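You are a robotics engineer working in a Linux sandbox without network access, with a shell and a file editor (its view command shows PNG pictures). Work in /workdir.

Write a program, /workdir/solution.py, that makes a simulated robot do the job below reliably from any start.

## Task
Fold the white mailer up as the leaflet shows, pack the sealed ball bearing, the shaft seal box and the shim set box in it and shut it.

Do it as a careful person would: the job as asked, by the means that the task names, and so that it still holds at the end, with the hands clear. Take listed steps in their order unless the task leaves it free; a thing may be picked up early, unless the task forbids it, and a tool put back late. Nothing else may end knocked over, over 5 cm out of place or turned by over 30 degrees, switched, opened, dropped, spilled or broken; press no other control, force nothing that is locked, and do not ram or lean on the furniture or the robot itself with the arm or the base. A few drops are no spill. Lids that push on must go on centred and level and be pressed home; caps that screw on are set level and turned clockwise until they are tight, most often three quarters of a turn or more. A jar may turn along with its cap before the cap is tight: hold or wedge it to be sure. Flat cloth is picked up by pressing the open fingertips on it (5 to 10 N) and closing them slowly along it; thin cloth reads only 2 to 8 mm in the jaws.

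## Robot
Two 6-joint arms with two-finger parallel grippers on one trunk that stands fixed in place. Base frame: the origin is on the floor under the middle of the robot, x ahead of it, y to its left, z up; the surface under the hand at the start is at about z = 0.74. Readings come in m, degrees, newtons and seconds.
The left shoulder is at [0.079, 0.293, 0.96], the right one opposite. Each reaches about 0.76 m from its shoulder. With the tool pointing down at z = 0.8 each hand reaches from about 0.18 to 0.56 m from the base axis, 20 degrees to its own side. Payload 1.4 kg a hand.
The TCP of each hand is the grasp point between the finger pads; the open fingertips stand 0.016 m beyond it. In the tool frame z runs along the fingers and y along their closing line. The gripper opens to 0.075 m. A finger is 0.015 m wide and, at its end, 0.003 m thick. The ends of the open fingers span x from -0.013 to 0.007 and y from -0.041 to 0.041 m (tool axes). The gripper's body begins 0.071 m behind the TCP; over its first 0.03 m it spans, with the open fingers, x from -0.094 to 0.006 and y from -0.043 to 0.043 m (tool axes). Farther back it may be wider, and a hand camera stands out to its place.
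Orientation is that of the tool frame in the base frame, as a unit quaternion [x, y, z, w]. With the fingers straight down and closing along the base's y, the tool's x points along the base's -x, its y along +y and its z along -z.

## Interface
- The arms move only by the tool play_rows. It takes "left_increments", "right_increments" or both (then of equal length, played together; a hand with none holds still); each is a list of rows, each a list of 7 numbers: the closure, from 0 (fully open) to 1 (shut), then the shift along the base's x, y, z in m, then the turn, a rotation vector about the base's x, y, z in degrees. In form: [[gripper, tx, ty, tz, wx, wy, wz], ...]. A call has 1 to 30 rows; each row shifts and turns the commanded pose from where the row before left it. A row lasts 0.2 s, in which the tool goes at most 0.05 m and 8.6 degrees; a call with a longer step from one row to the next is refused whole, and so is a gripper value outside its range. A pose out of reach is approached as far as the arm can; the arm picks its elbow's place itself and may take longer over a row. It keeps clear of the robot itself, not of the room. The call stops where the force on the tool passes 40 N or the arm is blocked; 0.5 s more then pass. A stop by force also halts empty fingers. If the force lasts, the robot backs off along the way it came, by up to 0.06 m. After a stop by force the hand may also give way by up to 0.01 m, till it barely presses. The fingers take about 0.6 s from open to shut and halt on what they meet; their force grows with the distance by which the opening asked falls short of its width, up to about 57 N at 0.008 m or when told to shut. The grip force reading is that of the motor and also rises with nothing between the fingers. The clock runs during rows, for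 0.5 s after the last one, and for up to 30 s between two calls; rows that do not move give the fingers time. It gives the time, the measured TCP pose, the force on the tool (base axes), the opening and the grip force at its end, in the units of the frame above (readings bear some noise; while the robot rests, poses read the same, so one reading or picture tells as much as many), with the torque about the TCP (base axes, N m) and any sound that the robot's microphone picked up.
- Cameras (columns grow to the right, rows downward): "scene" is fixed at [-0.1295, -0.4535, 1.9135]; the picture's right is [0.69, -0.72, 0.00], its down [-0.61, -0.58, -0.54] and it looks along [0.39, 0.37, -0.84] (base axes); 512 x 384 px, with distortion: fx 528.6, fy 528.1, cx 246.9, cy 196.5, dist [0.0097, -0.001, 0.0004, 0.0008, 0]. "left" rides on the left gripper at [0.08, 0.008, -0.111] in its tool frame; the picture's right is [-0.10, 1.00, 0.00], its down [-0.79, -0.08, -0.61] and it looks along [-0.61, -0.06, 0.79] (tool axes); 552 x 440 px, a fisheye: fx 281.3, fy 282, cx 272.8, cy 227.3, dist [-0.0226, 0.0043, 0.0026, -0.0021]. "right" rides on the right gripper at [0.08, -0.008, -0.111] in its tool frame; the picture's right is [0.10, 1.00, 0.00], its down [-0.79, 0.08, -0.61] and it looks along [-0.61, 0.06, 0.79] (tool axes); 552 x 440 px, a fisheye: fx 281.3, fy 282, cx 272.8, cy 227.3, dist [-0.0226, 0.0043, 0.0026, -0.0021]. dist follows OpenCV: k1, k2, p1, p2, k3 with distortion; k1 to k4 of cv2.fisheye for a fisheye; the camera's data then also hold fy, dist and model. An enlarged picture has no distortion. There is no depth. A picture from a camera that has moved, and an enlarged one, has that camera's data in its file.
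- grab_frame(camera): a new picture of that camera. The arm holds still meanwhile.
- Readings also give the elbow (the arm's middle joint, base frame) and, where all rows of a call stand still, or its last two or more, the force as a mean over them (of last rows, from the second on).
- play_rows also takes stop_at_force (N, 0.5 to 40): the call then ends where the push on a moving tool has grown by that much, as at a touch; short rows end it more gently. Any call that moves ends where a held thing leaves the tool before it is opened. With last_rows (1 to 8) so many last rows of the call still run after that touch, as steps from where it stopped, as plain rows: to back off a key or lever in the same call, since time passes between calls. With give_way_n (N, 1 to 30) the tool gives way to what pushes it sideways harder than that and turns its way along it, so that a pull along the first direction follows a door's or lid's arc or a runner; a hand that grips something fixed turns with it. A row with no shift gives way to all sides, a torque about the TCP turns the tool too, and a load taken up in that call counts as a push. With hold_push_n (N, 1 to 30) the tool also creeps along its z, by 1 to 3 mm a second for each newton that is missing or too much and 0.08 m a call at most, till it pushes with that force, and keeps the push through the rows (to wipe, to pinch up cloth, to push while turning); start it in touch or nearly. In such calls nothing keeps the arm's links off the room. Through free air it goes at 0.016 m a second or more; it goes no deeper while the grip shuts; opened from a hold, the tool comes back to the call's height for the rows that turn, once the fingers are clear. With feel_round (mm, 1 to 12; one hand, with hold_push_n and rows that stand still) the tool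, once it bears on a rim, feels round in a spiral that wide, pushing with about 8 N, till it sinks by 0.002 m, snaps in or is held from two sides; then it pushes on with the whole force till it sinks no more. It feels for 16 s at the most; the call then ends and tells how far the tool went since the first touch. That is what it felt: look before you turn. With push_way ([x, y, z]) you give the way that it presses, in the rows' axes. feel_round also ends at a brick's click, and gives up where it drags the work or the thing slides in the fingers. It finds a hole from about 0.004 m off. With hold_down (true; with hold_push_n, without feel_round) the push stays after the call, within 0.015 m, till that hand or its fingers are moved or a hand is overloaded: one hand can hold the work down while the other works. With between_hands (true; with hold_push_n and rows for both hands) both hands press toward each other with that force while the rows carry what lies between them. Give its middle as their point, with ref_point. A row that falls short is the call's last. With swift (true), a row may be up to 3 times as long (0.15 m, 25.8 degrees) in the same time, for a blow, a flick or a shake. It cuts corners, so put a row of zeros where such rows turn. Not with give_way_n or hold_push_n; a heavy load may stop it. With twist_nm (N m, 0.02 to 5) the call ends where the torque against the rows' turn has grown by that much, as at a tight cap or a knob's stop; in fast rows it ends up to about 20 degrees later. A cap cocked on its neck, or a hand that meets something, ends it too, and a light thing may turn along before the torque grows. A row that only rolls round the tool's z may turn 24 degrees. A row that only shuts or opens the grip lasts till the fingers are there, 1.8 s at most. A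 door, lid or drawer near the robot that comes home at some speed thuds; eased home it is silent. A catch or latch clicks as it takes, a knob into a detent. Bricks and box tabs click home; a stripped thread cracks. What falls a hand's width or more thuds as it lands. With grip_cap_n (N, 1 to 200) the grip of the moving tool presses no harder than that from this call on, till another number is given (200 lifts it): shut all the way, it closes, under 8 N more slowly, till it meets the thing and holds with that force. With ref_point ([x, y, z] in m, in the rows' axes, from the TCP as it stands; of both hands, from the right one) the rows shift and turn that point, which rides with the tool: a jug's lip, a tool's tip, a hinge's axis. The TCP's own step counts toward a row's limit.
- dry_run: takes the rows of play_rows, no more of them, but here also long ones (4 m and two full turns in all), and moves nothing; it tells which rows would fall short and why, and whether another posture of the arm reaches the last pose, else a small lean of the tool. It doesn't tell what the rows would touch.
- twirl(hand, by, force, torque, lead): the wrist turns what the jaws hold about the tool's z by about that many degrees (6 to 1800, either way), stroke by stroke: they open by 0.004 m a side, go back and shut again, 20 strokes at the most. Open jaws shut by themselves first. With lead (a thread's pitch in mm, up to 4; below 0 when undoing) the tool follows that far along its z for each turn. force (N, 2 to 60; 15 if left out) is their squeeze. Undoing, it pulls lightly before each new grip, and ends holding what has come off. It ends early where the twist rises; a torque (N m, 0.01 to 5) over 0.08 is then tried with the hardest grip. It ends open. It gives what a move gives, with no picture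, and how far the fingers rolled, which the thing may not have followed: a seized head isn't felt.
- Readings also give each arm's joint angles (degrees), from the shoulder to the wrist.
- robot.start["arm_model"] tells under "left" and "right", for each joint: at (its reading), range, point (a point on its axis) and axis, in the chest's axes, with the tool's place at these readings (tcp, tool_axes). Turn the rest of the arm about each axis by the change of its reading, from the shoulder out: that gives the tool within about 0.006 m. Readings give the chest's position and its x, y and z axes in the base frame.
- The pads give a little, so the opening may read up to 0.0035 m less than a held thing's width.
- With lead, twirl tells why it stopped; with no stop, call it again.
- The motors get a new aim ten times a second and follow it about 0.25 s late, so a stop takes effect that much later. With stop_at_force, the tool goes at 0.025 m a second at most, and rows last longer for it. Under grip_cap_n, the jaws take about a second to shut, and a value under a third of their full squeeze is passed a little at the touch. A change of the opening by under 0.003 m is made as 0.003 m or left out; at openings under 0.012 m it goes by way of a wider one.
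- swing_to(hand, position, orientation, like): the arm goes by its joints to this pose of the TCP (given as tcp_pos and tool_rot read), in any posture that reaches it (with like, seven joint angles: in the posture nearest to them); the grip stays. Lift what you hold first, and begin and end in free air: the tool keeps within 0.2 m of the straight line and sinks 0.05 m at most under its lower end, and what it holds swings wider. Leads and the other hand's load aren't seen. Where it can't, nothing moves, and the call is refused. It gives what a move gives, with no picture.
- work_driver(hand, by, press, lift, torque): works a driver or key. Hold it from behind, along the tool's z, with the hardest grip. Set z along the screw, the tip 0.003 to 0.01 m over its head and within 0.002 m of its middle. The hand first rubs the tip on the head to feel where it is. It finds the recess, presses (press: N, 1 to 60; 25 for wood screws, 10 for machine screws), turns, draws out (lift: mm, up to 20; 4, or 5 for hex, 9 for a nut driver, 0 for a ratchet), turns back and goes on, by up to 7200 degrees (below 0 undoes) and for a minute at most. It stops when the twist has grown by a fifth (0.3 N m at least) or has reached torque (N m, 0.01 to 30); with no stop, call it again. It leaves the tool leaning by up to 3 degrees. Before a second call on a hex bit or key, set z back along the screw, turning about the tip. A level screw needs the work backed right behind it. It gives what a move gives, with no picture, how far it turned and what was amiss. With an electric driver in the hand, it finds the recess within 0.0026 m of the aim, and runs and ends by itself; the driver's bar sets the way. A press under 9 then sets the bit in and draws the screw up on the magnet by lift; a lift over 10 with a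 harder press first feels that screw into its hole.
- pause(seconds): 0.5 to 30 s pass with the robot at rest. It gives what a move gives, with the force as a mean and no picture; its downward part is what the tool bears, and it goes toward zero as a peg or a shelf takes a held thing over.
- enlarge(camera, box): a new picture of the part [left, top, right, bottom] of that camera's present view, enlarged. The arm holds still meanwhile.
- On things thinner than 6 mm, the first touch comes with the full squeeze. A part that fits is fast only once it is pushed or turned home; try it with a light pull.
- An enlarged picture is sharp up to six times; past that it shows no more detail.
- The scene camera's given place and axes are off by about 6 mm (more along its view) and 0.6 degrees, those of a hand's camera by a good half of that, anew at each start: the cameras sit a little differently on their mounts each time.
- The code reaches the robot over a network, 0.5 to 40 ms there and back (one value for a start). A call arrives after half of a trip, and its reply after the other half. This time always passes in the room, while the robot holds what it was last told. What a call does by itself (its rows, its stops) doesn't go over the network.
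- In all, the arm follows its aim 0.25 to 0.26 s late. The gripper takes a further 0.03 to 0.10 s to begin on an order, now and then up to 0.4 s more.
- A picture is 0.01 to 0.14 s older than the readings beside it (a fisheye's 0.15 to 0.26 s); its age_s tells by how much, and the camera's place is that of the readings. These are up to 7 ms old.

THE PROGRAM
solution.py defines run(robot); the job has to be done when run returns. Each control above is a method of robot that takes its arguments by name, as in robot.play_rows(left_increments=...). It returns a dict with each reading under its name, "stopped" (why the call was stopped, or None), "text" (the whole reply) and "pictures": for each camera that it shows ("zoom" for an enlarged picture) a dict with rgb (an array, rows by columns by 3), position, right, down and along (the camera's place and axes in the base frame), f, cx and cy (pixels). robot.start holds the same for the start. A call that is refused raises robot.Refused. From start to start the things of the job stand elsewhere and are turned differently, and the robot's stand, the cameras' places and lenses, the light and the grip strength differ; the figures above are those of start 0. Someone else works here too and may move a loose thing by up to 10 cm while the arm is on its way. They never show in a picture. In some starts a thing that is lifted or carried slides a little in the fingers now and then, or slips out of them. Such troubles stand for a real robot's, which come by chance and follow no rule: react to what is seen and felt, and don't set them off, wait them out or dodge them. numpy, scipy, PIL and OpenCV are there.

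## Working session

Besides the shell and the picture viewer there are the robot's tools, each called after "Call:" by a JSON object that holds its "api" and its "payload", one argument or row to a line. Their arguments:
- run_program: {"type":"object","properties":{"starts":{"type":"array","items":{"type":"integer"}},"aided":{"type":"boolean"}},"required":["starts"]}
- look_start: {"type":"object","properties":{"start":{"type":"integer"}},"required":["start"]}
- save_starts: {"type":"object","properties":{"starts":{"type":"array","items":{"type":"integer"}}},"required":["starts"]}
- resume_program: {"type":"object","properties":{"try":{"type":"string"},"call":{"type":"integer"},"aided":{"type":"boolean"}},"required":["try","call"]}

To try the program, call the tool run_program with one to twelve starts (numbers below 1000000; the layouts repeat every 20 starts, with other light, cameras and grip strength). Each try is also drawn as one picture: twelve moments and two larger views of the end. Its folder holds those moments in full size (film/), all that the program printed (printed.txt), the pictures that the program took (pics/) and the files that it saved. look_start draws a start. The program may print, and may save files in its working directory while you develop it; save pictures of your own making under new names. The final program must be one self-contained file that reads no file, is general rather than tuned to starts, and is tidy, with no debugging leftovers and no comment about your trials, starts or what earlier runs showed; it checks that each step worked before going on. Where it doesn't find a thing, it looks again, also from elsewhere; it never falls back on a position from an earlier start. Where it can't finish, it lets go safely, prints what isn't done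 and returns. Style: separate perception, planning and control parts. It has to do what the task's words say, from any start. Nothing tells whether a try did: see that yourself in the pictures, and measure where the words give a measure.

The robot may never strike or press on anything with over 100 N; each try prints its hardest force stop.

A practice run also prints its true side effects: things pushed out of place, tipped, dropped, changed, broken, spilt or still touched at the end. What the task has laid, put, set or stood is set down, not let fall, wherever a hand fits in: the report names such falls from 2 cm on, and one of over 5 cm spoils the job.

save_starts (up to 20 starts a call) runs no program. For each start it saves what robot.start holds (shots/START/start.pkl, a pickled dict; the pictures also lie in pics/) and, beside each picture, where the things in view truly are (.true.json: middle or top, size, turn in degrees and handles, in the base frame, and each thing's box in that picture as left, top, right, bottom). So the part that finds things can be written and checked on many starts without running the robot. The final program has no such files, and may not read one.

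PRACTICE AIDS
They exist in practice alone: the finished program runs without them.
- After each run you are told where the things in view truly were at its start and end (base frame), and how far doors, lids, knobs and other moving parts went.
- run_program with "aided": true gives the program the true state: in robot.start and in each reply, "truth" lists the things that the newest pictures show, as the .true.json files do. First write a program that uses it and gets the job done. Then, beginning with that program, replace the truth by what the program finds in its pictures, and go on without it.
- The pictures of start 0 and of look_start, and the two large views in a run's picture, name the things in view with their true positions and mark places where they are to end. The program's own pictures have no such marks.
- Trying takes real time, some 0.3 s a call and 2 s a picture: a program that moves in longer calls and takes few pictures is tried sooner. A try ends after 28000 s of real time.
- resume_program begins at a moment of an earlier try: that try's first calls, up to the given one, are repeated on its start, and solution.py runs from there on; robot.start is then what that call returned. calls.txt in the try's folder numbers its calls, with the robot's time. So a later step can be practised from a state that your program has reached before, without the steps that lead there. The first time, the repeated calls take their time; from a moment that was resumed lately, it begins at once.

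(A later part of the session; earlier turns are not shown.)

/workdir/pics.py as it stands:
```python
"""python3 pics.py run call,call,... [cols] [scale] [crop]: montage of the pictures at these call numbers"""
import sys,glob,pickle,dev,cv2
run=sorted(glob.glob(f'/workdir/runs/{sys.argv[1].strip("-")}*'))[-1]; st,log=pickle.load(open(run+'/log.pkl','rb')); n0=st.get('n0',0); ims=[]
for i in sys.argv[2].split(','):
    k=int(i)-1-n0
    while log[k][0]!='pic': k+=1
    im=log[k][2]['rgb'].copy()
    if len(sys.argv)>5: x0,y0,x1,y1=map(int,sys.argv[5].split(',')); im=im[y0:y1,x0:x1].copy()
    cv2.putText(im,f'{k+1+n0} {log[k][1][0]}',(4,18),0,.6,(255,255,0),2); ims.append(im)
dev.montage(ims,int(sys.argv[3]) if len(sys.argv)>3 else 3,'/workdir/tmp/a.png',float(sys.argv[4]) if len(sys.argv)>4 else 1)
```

Call:
{"api": "resume_program", "payload": {
  "try": "023_start11",
  "call": 92,
  "aided": true
}}

```text
start 11: the program ran to its end; ended at 112 s after 29 calls; force stops 0; side effects: kit mailer front is still touched; picture: runs/030_start11/film.png
truly, at the start (base frame, m): white mailer middle [0.331, -0.001, 0.741], turned -90.0 degrees; sealed ball bearing middle [0.477, 0.334, 0.75], turned -121.0 degrees; white mailer inside top [0.335, -0.001, 0.743], turned -90.0 degrees; shaft seal box middle [0.584, -0.193, 0.749], turned -78.0 degrees; shim set box middle [0.42, -0.291, 0.748], turned 17.0 degrees; white mailer right outer wall middle [0.331, -0.131, 0.741], turned to 0.0 degrees (shut 90.0, open 0.0); white mailer right wall top middle [0.331, -0.166, 0.741], turned to 0.0 degrees (shut 90.0, open 0.0); white mailer right front ear middle [0.239, -0.123, 0.741], turned to -0.0 degrees (shut 90.0, open 0.0); white mailer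 right inner wall middle [0.331, -0.2, 0.741], turned to 0.0 degrees (shut 90.0, open 0.0); white mailer right back ear middle [0.423, -0.123, 0.741], turned to 0.0 degrees (shut 90.0, open 0.0); white mailer left front ear middle [0.24, 0.122, 0.741], turned to -0.0 degrees (shut 90.0, open 0.0); white mailer front wall middle [0.238, -0.001, 0.741], turned to 0.0 degrees (shut 90.0, open 0.0); white mailer left outer wall middle [0.331, 0.129, 0.741], turned to 0.0 degrees (shut 90.0, open 0.0); white mailer left wall top middle [0.331, 0.164, 0.741], turned to 0.0 degrees (shut 90.0, open 0.0); white mailer back wall middle [0.424, -0.001, 0.741], turned to -0.0 degrees (shut 90.0, open 0.0); white mailer left inner wall middle [0.332, 0.198, 0.741], turned to 0.0 degrees (shut 90.0, open 0.0)
truly, at the end (base frame, m): white mailer middle [0.352, 0.001, 0.742], turned -93.0 degrees; sealed ball bearing middle [0.477, 0.334, 0.75], turned -121.0 degrees; white mailer inside top [0.356, 0.001, 0.743], turned -93.0 degrees; shim set box middle [0.42, -0.291, 0.748], turned 17.0 degrees; white mailer front wall middle [0.259, 0.006, 0.742], turned to 0.0 degrees (shut 90.0, open 0.0); white mailer right front ear middle [0.254, -0.117, 0.742], turned to 0.1 degrees (shut 90.0, open 0.0); white mailer right outer wall middle [0.345, -0.129, 0.742], turned to 0.1 degrees (shut 90.0, open 0.0); white mailer right wall top middle [0.343, -0.164, 0.742], turned to 0.1 degrees (shut 90.0, open 0.0); white mailer back wall middle [0.422, -0.003, 0.772], turned to 73.0 degrees (shut 90.0, open 0.0); white mailer right back ear middle [0.421, -0.124, 0.769], turned to -12.5 degrees (shut 90.0, open 0.0); white mailer right inner wall middle [0.341, -0.198, 0.742], turned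 to -0.0 degrees (shut 90.0, open 0.0); white mailer left front ear middle [0.266, 0.128, 0.742], turned to 0.0 degrees (shut 90.0, open 0.0); white mailer left outer wall middle [0.358, 0.131, 0.742], turned to 0.1 degrees (shut 90.0, open 0.0); white mailer right lid wing middle [0.48, -0.111, 0.834], turned to 39.6 degrees (shut 90.0, open 0.0); white mailer lid middle [0.489, -0.006, 0.819], turned to -56.0 degrees (shut 90.0, open 0.0); white mailer left back ear middle [0.434, 0.119, 0.769], turned to -12.5 degrees (shut 90.0, open 0.0)
truly, parts that move: white mailer right outer wall turns from 90 (shut) to 0 (open) degrees: 0 at the start, 0 to 0.1 on the way, 0.1 at the end; white mailer right wall top turns from 90 (shut) to 0 (open) degrees: 0 at the start, 0 to 0.1 on the way, 0.1 at the end; white mailer right front ear turns from 90 (shut) to 0 (open) degrees: -0 at the start, -0 to 0.1 on the way, 0.1 at the end; white mailer right inner wall turns from 90 (shut) to 0 (open) degrees: 0 at the start, 0 to 0 on the way, -0 at the end; white mailer right back ear turns from 90 (shut) to 0 (open) degrees: 0 at the start, -12.5 to 0 on the way, -12.5 at the end; white mailer left front ear turns from 90 (shut) to 0 (open) degrees: -0 at the start, -0 to -0 on the way, 0 at the end; white mailer front wall turns from 90 (shut) to 0 (open) degrees: 0 at the start, 0 to 6.3 on the way, 0 at the end; white mailer left outer wall turns from 90 (shut) to 0 (open) degrees: 0 at the start, 0 to 0.1 on the way, 0.1 at the end
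```

```bash
cd /workdir && R=$(ls -d runs/* | tail -1); cut -c1-150 $R/log.txt | grep pic | head -40; python3 pics.py - $(grep pic $R/log.txt | awk '{print $2}' | head -9| paste -sd,) 3 0.8
```

```text
pic 99 [-127.6, -61.0, 0.9] [-52.9, -61.0, 3.8] F [0.3, -0.5, 14.1] w 74.8 0.0 FW 0.0
pic 101 [-122.7, -61.1, 1.2] [-55.0, -61.2, 3.8] F [-1.5, -1.8, 18.0] w 67.8 7.7 FW 0.1
pic 103 [-122.8, -61.4, 3.8] [-55.0, -61.5, 3.5] F [-1.3, -0.4, 14.8] w 67.8 7.3 FW 2.7
pic 105 [-122.9, -61.8, 7.7] [-55.5, -61.9, 3.5] F [-2.2, -1.0, 13.4] w 67.5 6.6 FW 6.3
pic 107 [-121.6, -61.9, 11.4] [-58.7, -61.9, 3.5] F [-1.7, 0.0, 14.2] w 63.4 0.2 FW 0.0
pic 109 [-109.1, -60.8, 12.2] [-62.3, -60.9, 3.8] F [0.7, 0.7, 11.8] w 47.5 0.1 FW 0.0
pic 111 [-100.9, -60.9, 12.0] [-64.5, -61.1, 3.7] F [0.7, -1.1, 9.6] w 37.4 0.0 FW 0.0
pic 113 [-89.3, -60.6, 10.5] [-67.7, -60.5, 4.5] F [-0.2, -1.5, 12.7] w 22.4 0.0 FW 0.0
pic 115 [-77.3, -59.9, 5.9] [-73.8, -59.9, 4.8] F [1.2, -0.7, 10.1] w 3.7 0.0 FW 0.0
pic 117 [-75.5, -59.8, 4.6] [-75.5, -59.8, 4.6] F [-0.6, -0.6, 11.2] w 0.0 38.3 FW 0.0
pic 119 [-75.7, -59.9, 5.3] [-75.7, -59.9, 5.3] F [-0.9, -1.4, 11.3] w 0.0 39.2 FW 0.0
pic 121 [-76.4, -60.8, 6.0] [-76.4, -60.8, 6.0] F [-2.0, -0.9, 12.4] w 0.0 38.4 FW 0.0
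```

View /workdir/tmp/a.png

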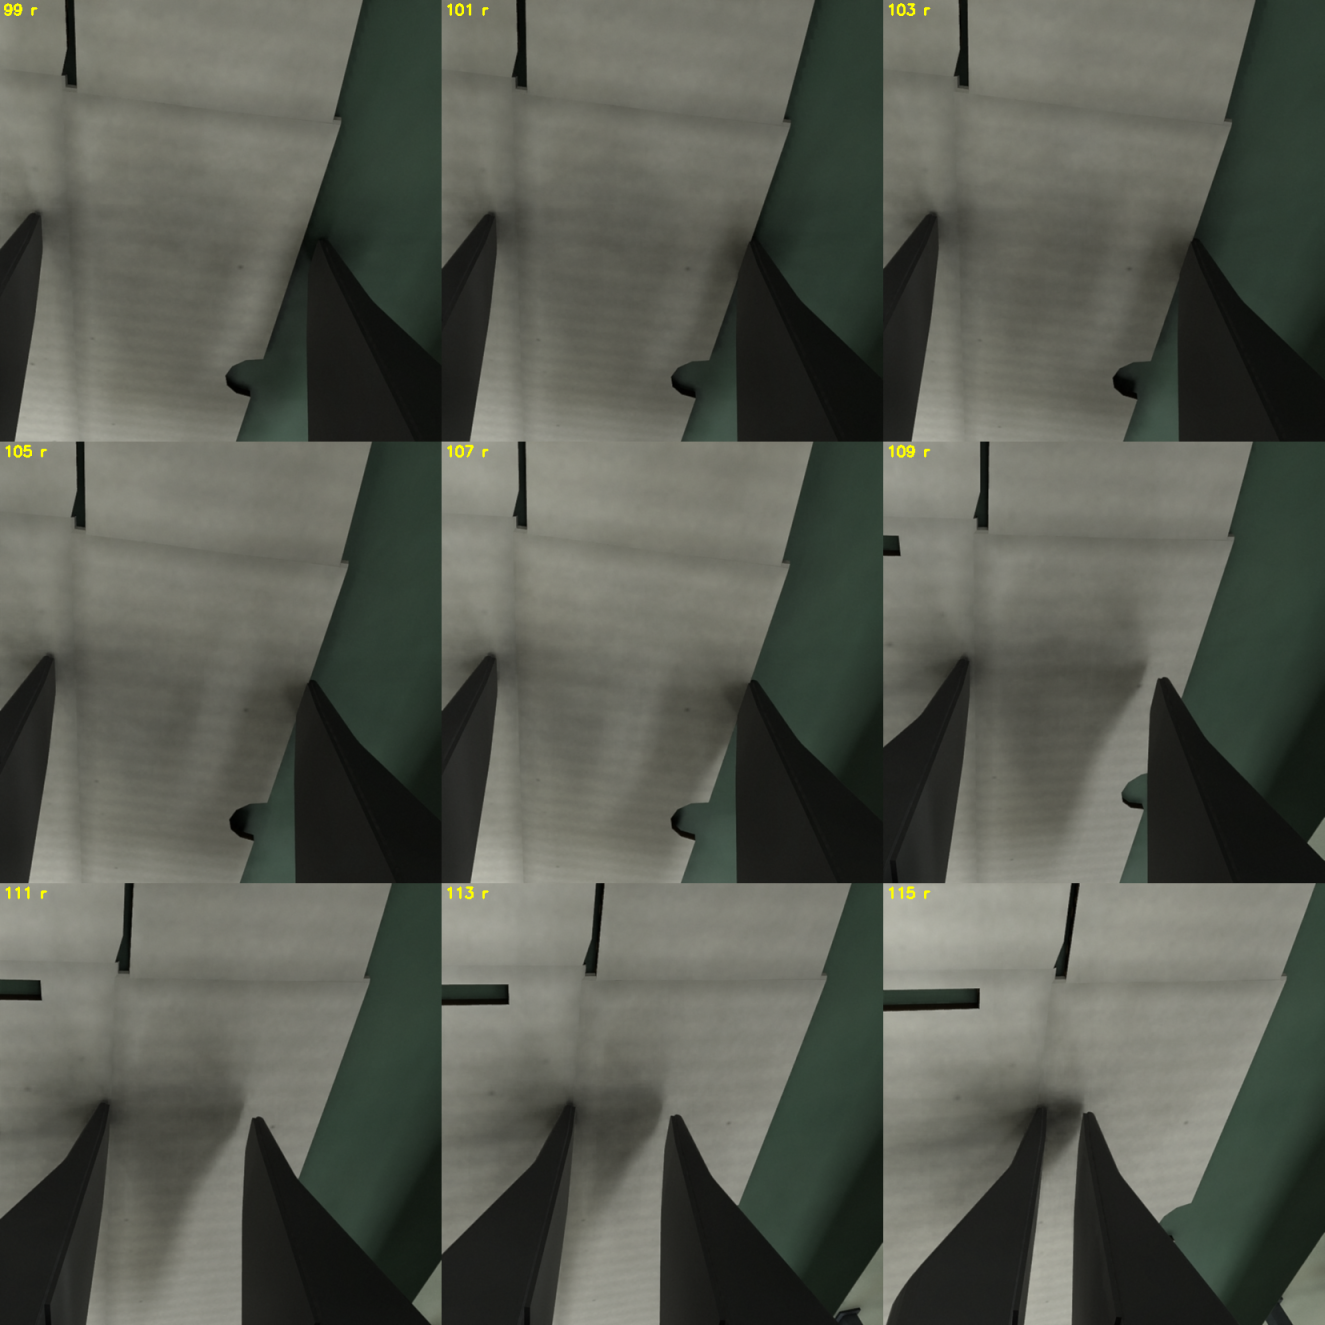

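```bash
cd /workdir && ls && wc -l src/*.py lab.py exp.py sim.py
```

```text
__pycache__
ck
dev.py
exp.py
lab.py
model.py
pics
pics.py
runs
shots
show.py
sim.py
solution.py
src
start0
tmp
  228 src/a_geometry.py
  211 src/c_plan.py
  202 src/d_arms.py
  128 src/e_job.py
  102 lab.py
   28 exp.py
  148 sim.py
 1047 total
```

```bash
cd /workdir && cat src/a_geometry.py src/c_plan.py
```

```text
"""Folds the white mailer, packs the three parts in it and shuts it.

The file has four parts: geometry, perception, planning and control.
Poses are 4 x 4 matrices in metres. Places on the mailer are in millimetres in its own frame:
the origin is under the middle of its floor, u runs toward the lid, v to the left and z up.
"""
import re
from collections import namedtuple

import cv2
import numpy as np
from scipy.ndimage import map_coordinates
from scipy.optimize import least_squares
from scipy.spatial.transform import Rotation

# ======================================================================================
# Geometry
# ======================================================================================

HANDS = ("left", "right")
OTHER = {"left": "right", "right": "left"}
SIGN = {"left": 1, "right": -1}
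MM = 1e-3


def unit(v):
    v = np.asarray(v, float)
    return v / np.linalg.norm(v)


def exp_rot(vector):
    return cv2.Rodrigues(np.asarray(vector, float).reshape(3))[0]


def log_rot(rot):
    return Rotation.from_matrix(rot).as_rotvec()


def rot_x(degrees):
    return exp_rot([np.radians(degrees), 0, 0])


def rot_y(degrees):
    return exp_rot([0, np.radians(degrees), 0])


def rot_z(degrees):
    return exp_rot([0, 0, np.radians(degrees)])


def sind(degrees):
    return np.sin(np.radians(degrees))


def cosd(degrees):
    return np.cos(np.radians(degrees))


def pose(rot=np.eye(3), place=(0, 0, 0)):
    out = np.eye(4)
    out[:3, :3], out[:3, 3] = rot, place
    return out


def inverse(p):
    return pose(p[:3, :3].T, -p[:3, :3].T @ p[:3, 3])


def apply(p, points):
    return np.asarray(points, float) @ p[:3, :3].T + p[:3, 3]


def blend(a, b, t):
    rot = exp_rot(t * log_rot(b[:3, :3] @ a[:3, :3].T)) @ a[:3, :3]
    return pose(rot, a[:3, 3] * (1 - t) + b[:3, 3] * t)


def apart(a, b):
    """The distance (m) and the angle (degrees) between two poses."""
    return np.linalg.norm(b[:3, 3] - a[:3, 3]), np.degrees(np.linalg.norm(log_rot(b[:3, :3] @ a[:3, :3].T)))


def nearest_rotation(matrix):
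    u, _, vt = np.linalg.svd(matrix)
    return u @ vt


def heading(p):
    return np.degrees(np.arctan2(p[1, 0], p[0, 0]))


def spaced(start, end, step):
    """Evenly spaced values after start, up to and with end."""
    return np.linspace(start, end, max(1, int(np.ceil(abs(end - start) / step))) + 1)[1:]


# ---- The arms

JOINTS = [0, 1, 3, 4, 5, 6]
STIFFNESS = np.array([75, 75, 75, 10, 10, 10.0])
FRICTION = np.radians([0.42, 0.6, 0.75, 0.95, 1.05, 0.75])
GEAR_FRICTION = np.radians([0.06, 0.1, 0.06, 0.2, 0.2, 0.2])
DROOP = np.radians([0, 0.026, 0.025, 0, 0, 0])
FLEX = np.radians([0.03, 0.03, 0.08, 1.0, 1.0, 0.8])
STRAIGHT_ELBOW = np.radians(25)


class Chain:
    """The kinematics of one arm."""

    def __init__(self, model, chest):
        self.home = np.radians(np.array(model["at"])[JOINTS])
        self.limits = np.radians(np.array(model["range"])[JOINTS])
        self.limits[2, 0] = max(self.limits[2, 0], STRAIGHT_ELBOW)
        self.points = np.array(model["point"])[JOINTS] + chest
        self.axes = np.array([unit(model["axis"][j]) for j in JOINTS])
        self.tool = pose(nearest_rotation(np.array(model["tool_axes"]).T), np.array(model["tcp"]) + chest)

    def links(self, q):
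        """The tool's pose, and a point on each joint's axis with that axis."""
        rot, shift = np.eye(3), np.zeros(3)
        points, axes = np.empty((6, 3)), np.empty((6, 3))
        for j in range(6):
            points[j], axes[j] = rot @ self.points[j] + shift, rot @ self.axes[j]
            rot = rot @ exp_rot(self.axes[j] * (q[j] - self.home[j]))
            shift = points[j] - rot @ self.points[j]
        return pose(rot, shift) @ self.tool, points, axes

    def forward(self, q):
        return self.links(q)[0]

    def jacobian(self, q):
        tool, points, axes = self.links(q)
        return tool, np.vstack([np.cross(axes, tool[:3, 3] - points).T, axes.T])

    def solve(self, goal, q):
        """The joint angles near q that come closest to the goal, and how far they miss it."""
        weight = np.array([1, 1, 1, 0.2, 0.2, 0.2])
        low, high = self.limits[:, 0] + 0.04, self.limits[:, 1] - 0.04
        for _ in range(40):
            tool, jac = self.jacobian(q)
            miss = np.r_[goal[:3, 3] - tool[:3, 3], log_rot(goal[:3, :3] @ tool[:3, :3].T)] * weight
            if np.linalg.norm(miss) < 3e-5:
                break
            jac = jac * weight[:, None]
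            step = np.linalg.solve(jac.T @ jac + 1e-5 * np.eye(6), jac.T @ miss)
            held = ((q <= low) & (step < 0)) | ((q >= high) & (step > 0))
            if held.any():
                jac = jac * ~held
                step = np.linalg.solve(jac.T @ jac + 1e-5 * np.eye(6), jac.T @ miss)
            q = np.clip(q + step * min(1, 0.4 / max(1e-9, abs(step).max())), low, high)
        return q, np.linalg.norm(miss)

    def torques(self, q, load):
        """The torques on the joints from the arm's weight, and those with which the tool exerts a load."""
        tool, points, axes = self.links(q)
        centres = np.array([points[0], (points[1] + points[2]) / 2, (points[2] + points[3]) / 2,
                            points[3], points[4], apply(tool, [-0.04, 0, -0.1])])
        masses = np.array([0, 1.5, 1.0, 0.45, 0.4, 0.7])
        outer = np.cumsum(masses[::-1])[::-1]
        lever = np.cumsum((centres * masses[:, None])[::-1], 0)[::-1] - outer[:, None] * points
        weight = 9.81 * (lever[:, 0] * axes[:, 1] - lever[:, 1] * axes[:, 0])
        return weight, np.cross(axes, tool[:3, 3] - points) @ load[:3] + axes @ load[3:]

    def sag(self, q, load=np.zeros(6)):
        """How far each joint bends beyond its reading."""
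        weight, work = self.torques(q, load)
        return FLEX * (weight - work)


def read_pose(reply, hand):
    return pose(Rotation.from_quat(reply[hand + "_tool_rot"]).as_matrix(), reply[hand + "_tcp_pos"])


def read_joints(reply, hand):
    return np.radians(np.array(reply[hand + "_joint angles"])[JOINTS])


# ---- The mailer: its panels as they lie in the flat blank (mm)

CARD = 2.6
Panel = namedtuple("Panel", "parent hinge axis outline")


def mirrored(outline):
    return [(u, -v) for u, v in outline][::-1]


def make_panels():
    ear = [(64.6, 94.8), (122, 94.8), (120.1, 127.5), (106, 152.3), (69, 152.3), (64.6, 148.2)]
    wing = [(127.2, 86.8), (237.4, 86.8), (218.3, 140.7), (176.6, 140.7), (161.8, 132), (150.8, 124.2),
            (139.6, 114.2), (132.6, 105.2), (128.4, 96.2)]
    front = [(-61.5, 95), (-124.2, 95), (-124.2, 11.5), (-119, 10.2), (-115, 6.4), (-113.3, 0.5)]
    tuck = [(300.6, 60.6), (298.8, 69.2), (293.8, 76.6), (286.6, 81.2), (278.4, 82.7), (244, 82.7)]
    panels = {
        "floor": Panel(None, None, None, [(-61.5, -98.3), (61.5, -98.3), (61.5, 98.3), (-61.5, 98.3)]),
        "front wall": Panel("floor", (-61.5, 0), (0, 1), front + mirrored(front)),
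        "back wall": Panel("floor", (61.5, 0), (0, -1), [(61.5, -95), (124.8, -95), (124.8, 95), (61.5, 95)]),
        "lid": Panel("back wall", (124.8, 0), (0, -1), [(124.8, -87.3), (244, -87.3), (244, 87.3), (124.8, 87.3)]),
        "tuck": Panel("lid", (244, 0), (0, -1), tuck + mirrored(tuck)),
    }
    for side, sign in SIGN.items():
        for name, parent, hinge, outline in (
                ("front ear", "front wall", 94.8, [(-u, v) for u, v in ear][::-1]),
                ("back ear", "back wall", 94.8, ear),
                ("outer wall", "floor", 98.3,
                 [(-61.5, 98.3), (61.5, 98.3), (62.8, 104.5), (62.8, 161.4), (-62.8, 161.4), (-62.8, 104.5)]),
                ("wall top", side + " outer wall", 161.4, [(-58.6, 161.4), (58.6, 161.4), (58.5, 168), (-58.5, 168)]),
                ("inner wall", side + " wall top", 168, [(-58.5, 168), (58.5, 168), (55.8, 228.9), (-55.8, 228.9)]),
                ("lid wing", "lid", 86.8, wing)):
            panels[side + " " + name] = Panel(parent, (0, sign * hinge), (sign, 0),
                                              outline if sign > 0 else mirrored(outline))
    return panels


PANELS = make_panels()


def panel_pose(name, angles):
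    """Takes points of the flat blank to where a panel carries them at these fold angles."""
    panel = PANELS[name]
    if panel.parent is None:
        return np.eye(4)
    rot = exp_rot(np.radians(angles.get(name, 0)) * np.array([*panel.axis, 0.0]))
    hinge = np.array([*panel.hinge, CARD / 2]) * MM
    return panel_pose(panel.parent, angles) @ pose(rot, hinge - rot @ hinge)


# ======================================================================================
# Planning
# ======================================================================================

OPEN = 75.0
DOWN = np.diag([-1.0, 1.0, -1.0])
MIRROR = np.diag([1.0, -1.0, 1.0, 1.0])
TIP = (1, 0, 16)
CORNER = (7, 0, 16)
U, V, Z = np.eye(3)

# One leg of a path: the pose, jaw opening (mm) and load (N, N m) to end with (None: as they are),
# the longest step (mm), the least number of rows, and whether to go by the joints.
Way = namedtuple("Way", "pose gap load step rows free", defaults=(None, None, None, 25, 1, False))
NO_LOAD = np.zeros(6)


def tool(yaw=0, out=0, lean=0):
    """The right hand pointing down, turned by yaw, with its wrist out to its side and leaning toward the robot."""
    return rot_y(-lean) @ rot_x(out) @ rot_z(yaw) @ DOWN


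def spot(panel, angles, u, v, z=CARD / 2):
    """Where a point of the flat blank is at these fold angles (mm)."""
    return apply(panel_pose(panel, angles), np.array([u, v, z]) * MM) / MM


def crease_moment(length, angle):
    """What it takes to bend a crease of that length (mm) by an angle from its rest, in N m."""
    return 1.2 * length * MM * np.clip(angle / 7, -1, 1)


def ramp(x, *pairs):
    return np.interp(x, *zip(*pairs))


def behind(rot, gap, inward):
    """The lower corner of the face of the open finger that pushes along inward."""
    return 7, -np.sign(rot[:, 1] @ inward) * gap / 2, 16


class Station:
    """Paths on the mailer. They are written for the right hand and mirrored for the left."""

    def __init__(self, frame, hand):
        self.frame = frame
        self.flip = MIRROR if hand == "left" else np.eye(4)

    def pose(self, rot, place, point=TIP, carrier=np.eye(4)):
        """The pose that has a point of the tool at a place, perhaps on a panel that carries it."""
        local = pose(rot, (np.array(place, float) - rot @ np.array(point, float)) * MM)
        return self.frame @ self.flip @ carrier @ local @ self.flip

    def way(self, rot, place, point=TIP, carrier=np.eye(4), push=None, at=None, twist=(0, 0, 0), **options):
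        """A leg to that pose. The tool pushes (N) at its point, or at another place, and twists (N m)."""
        goal = self.pose(rot, place, point, carrier)
        if push is not None:
            frame = self.frame @ self.flip
            force = frame[:3, :3] @ np.array(push, float)
            where = apply(carrier, np.array(place) * MM) if at is None else np.array(at) * MM
            torque = frame[:3, :3] @ np.array(twist, float) * np.linalg.det(self.flip)
            options["load"] = np.r_[force, np.cross(apply(frame, where) - goal[:3, 3], force) + torque]
        return Way(goal, **options)

    # ---- Holding the card down

    def hold(self, u, v, rot, force, brace=0 * Z):
        """The way above a place, and the ways to press on it, braced against what the other hand will do."""
        place = np.array([u, v, CARD])
        return (self.way(rot, place + 12 * Z, CORNER, gap=0),
                [self.way(rot, place, CORNER, step=5), self.way(rot, place, CORNER, push=-force * Z, rows=3),
                 self.way(rot, place, CORNER, push=brace - force * Z, rows=2)])

    # ---- Prying a flat panel up by the friction of a fingertip on its edge, then swinging it from behind

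    def pry(self, rot, gap, edge, inward, crease, top, squeeze):
        """The way beside the edge, the ways to bear on it, the ways up along edge(angle), and the ways off."""
        point, flat = behind(rot, gap, inward), edge(0) * [1, 1, 0]
        bear = [self.way(rot, flat - 5 * inward - 5 * Z, point, step=4),
                self.way(rot, flat + 12 * inward - 4 * Z, point, rows=4),
                self.way(rot, flat + 14 * inward - Z, point, rows=4),
                self.way(rot, flat - 3 * Z, point, rows=4, push=squeeze * inward),
                self.way(rot, flat + Z, point, rows=4, push=squeeze * inward)]
        rise = []
        for angle in spaced(0, top, top / 10):
            across = unit(edge(angle + 1) - edge(angle))
            lift = crease_moment(crease, angle) * np.radians(1) / (np.linalg.norm(edge(angle + 1) - edge(angle)) * MM)
            rise.append(self.way(rot, edge(angle), point, push=lift * across + squeeze * (across[2] * inward - across @ inward * Z)))
        off = [self.way(rot, edge(0.55 * top), point, push=2 * inward, rows=3),
               self.way(rot, edge(0.55 * top) - 14 * inward, point, load=NO_LOAD, rows=2)]
        return self.way(rot, flat - 5 * inward + 8 * Z, point, gap=gap), bear, rise, off

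    def swing(self, rot, gap, hinge, inward, width, angle, effort=0, **options):
        """A finger behind a panel: the edge lies on the finger's face, from upright on its tip lies on the panel."""
        along, across = sind(angle) * Z - cosd(angle) * inward, cosd(angle) * Z + sind(angle) * inward
        place = np.array([*hinge, CARD / 2]) + width * along - CARD / 2 * across
        place += ramp(angle, (75, 10), (95, 0)) * unit(0.17 * inward - Z) - ramp(angle, (75, 0), (95, 13)) * along
        push = effort / (width * MM) * across + ramp(angle, (40, 2), (75, 0)) * inward
        return self.way(rot, place, behind(rot, gap, inward), gap=gap, **({"push": push} if effort else {}), **options)

    def wing_lift(self):
        rot, hinge, width = tool(0, 10, 20), (190, -86.8), 53.9

        def edge(angle):
            return spot("right lid wing", {"right lid wing": angle}, 190, -86.8 - width, 0)

        def way(angle, effort=0, more=0, **options):
            return self.swing(rot, 56, hinge, V, width + more, angle, effort * crease_moment(110, angle), **options)

        under = [way(13, more=9, step=6), way(17, step=6)]
        away = [way(75, load=NO_LOAD, rows=2), way(45, step=15), way(35, more=25)]
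        return self.pry(rot, 56, edge, V, 110, 42, 6), under, [way(a, 1) for a in spaced(17, 105, 7.5)], away

    def front_start(self, v=-60):
        """One fingertip stands on the floor behind the crease, the other nips the edge, and the hand rolls over the first."""
        def way(lean, span, z, press=0, effort=0, **options):
            rot, turn = tool(90, 8, lean), effort * crease_moment(190, 3 - lean)
            return self.way(rot, [-54, v, z], behind(rot, span, -U), twist=turn * V,
                            push=turn / 0.063 * (cosd(lean) * Z - sind(lean) * U) - press * Z, **options)

        stand = [way(4, OPEN, CARD, step=4), way(3, OPEN, CARD, 12, rows=3)]
        nip = [way(3, 70, CARD, 15, gap=0, rows=5), Way(rows=3)]
        roll = [way(lean, 69, CARD, ramp(-lean, (0, 15), (40, 22)), 1) for lean in spaced(3, -43, 3.5)]
        off = [way(-22, 69, CARD, 15, rows=6), way(-22, OPEN, CARD, 6, gap=OPEN, rows=3), way(-22, OPEN, 20, load=NO_LOAD)]
        return way(4, OPEN, 12, gap=OPEN), stand, nip, roll, off

    def front_lift(self):
        hinge, width = (-61.5, -70), 62.7

        def way(angle, effort=0, more=0, **options):
            rot, gap = tool(90, ramp(angle, (15, 8), (100, 35)), 10), ramp(angle, (50, 56), (110, 36))
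            return self.swing(rot, gap, hinge, U, width + more, angle, effort * crease_moment(190, angle), **options)

        under = [way(12, more=9, step=6), way(15, step=6)]
        away = [way(a, (a - 75) / 80) for a in spaced(152, 80, 9)] + [way(70, load=NO_LOAD, rows=2), way(70, more=30)]
        return under, [way(a, 1) for a in spaced(15, 152, 6.6)], away

    # ---- The back wall, carried by the lid's wing with the lid folding back

    def on_wing(self, back, lid, wing, depth=17, effort=0, **options):
        wall, top = effort * crease_moment(190, back), effort * crease_moment(175, lid)
        carrier = panel_pose("right lid wing", {"back wall": back, "lid": lid, "right lid wing": wing})
        return self.way(rot_z(4) @ tool(0, 90), [170, -86.8 - depth, CARD / 2], carrier=carrier,
                        push=(cosd(back) * Z - sind(back) * U) * (wall - top) / 0.063, twist=-top * V,
                        at=[61.5 + 63 * cosd(back), -60, 63 * sind(back)], **options)

    def back_fold(self, wing):
        def lid(back):
            return ramp(back, (40, 0), (75, -32), (152, -108))

        reach = [self.on_wing(0, 0, wing + 8, 85, gap=24), self.on_wing(0, 0, wing + 3, 58), self.on_wing(0, 0, wing, step=8)]
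        over = [self.on_wing(b, lid(b), ramp(b, (0, wing), (45, 35)), effort=1, step=15) for b in spaced(0, 152, 5)]
        back = [self.on_wing(152 - 66 * t, -108 + 52 * t, 35, effort=1 - t, step=15) for t in spaced(0, 1, 0.1)]
        away = [Way(load=NO_LOAD, rows=2), Way(gap=34, rows=3), self.on_wing(86, -56, 35, 85, step=15)]
        return reach, over, back, away

    # ---- An ear pinched and twisted, far enough to spring back to a right angle

    def ear_twist(self, wall, wall_angle, start):
        """A front ear is met turned, to spare the wrist's range; a back ear tilted, to pass the lid's wing."""
        sign, ear = -1 if wall == "front" else 1, f"right {wall} ear"
        lean, first, tilt = (0, max(start, 18), 0) if wall == "front" else (35, start, 20)
        rot = np.array([[0, 0, -sign], [-sign, 0, 0], [0, 1, 0]]) @ rot_y(-lean)

        def way(angle, back=0, effort=0, askew=0, **options):
            raised = wall_angle + tilt * (1 - askew) * ramp(angle, (start, 0.4), (50, 0))
            carrier = panel_pose(ear, {wall + " wall": raised, ear: angle})
            return self.way(rot_x(askew * (start - first)) @ rot_y(-askew * tilt) @ rot,
                            [sign * (61.5 + 42), -94.8 - 34, CARD / 2 - askew * tilt / 8], (1, 0, 16 + back), carrier,
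                            push=0 * Z, twist=-sign * effort * crease_moment(57, angle) * Z, **options)

        return ([way(start, 38, askew=1, gap=26), way(start, askew=1, step=10)],
                way(first, gap=0, rows=4), [way(a, effort=1) for a in spaced(first, 152, 6.4)],
                [way(a, effort=(a - 86) / 66) for a in spaced(152, 86, 6.4)] + [Way(gap=24, rows=2), way(86, 45, step=15)])

    # ---- A side wall rolled in: one finger turns the inner wall over, the other comes to back the outer wall

    def side_roll(self):
        def shape(turn):
            outer = ramp(turn, (0, 0), (75, 30), (190, 90))
            return {"right outer wall": outer, "right wall top": (turn - outer) / 2, "right inner wall": (turn - outer) / 2}

        def edge(turn):
            return spot("right inner wall", shape(turn), 0, -228.9, 0)

        def way(turn, effort=1, **options):
            angles = shape(turn)
            tip = spot("right inner wall", angles, -8, -168 - 39, 0)
            if turn < 65:
                tip = edge(turn) - 8 * U + 22 * (cosd(65) * V - sind(65) * Z)
            span = (tip - [0, -99, 25])[1:]
            out = ramp(turn, (170, 45), (190, np.degrees(np.arctan2(span[1], span[0]))))
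            gap = ramp(turn, (60, 0), (130, 64), (165, 64), (190, np.linalg.norm(span)))
            levers = [(tip - spot("right wall top", angles, 0, -164.7))[1:], (tip - [0, -98.3, CARD / 2])[1:]]
            moments = [crease_moment(117, angles["right wall top"]), crease_moment(123, angles["right outer wall"])]
            alone = np.linalg.lstsq([(z * MM, -v * MM) for v, z in levers], moments, rcond=0.15)[0]
            share = ramp(turn, (185, 0), (205, 1))
            push = (1 - share) * alone + share * np.array([4, 3 * cosd(turn)])
            return self.way(tool(0, out, 8), tip, (1, gap / 2, 16), gap=gap, push=effort * np.r_[0, push], **options)

        low = tool(0, 45, 8)
        under = [self.way(low, [-8, -250, 24], gap=0), self.way(low, [-8, -236, 9], step=8), self.way(low, [-8, -219, 9], step=8)]
        return self.pry(tool(0, 10, 8), 56, edge, V, 180, 75, 5), under, [way(t) for t in spaced(20, 270, 7)]


def slide(hand, frames, u, v, rot, force):
    """The ways of a fingertip that presses on the blank and takes it through these frames."""
    ways = [Station(frame, hand).hold(u, v, rot, force)[1][1]._replace(rows=1) for frame in frames]
    for before, way in zip(ways, ways[1:]):
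        way.load[:3] += 0.55 * force * unit(way.pose[:3, 3] - before.pose[:3, 3] + 1e-6 * Z)
    return ways[1:] + [ways[-1]._replace(rows=3)]
```

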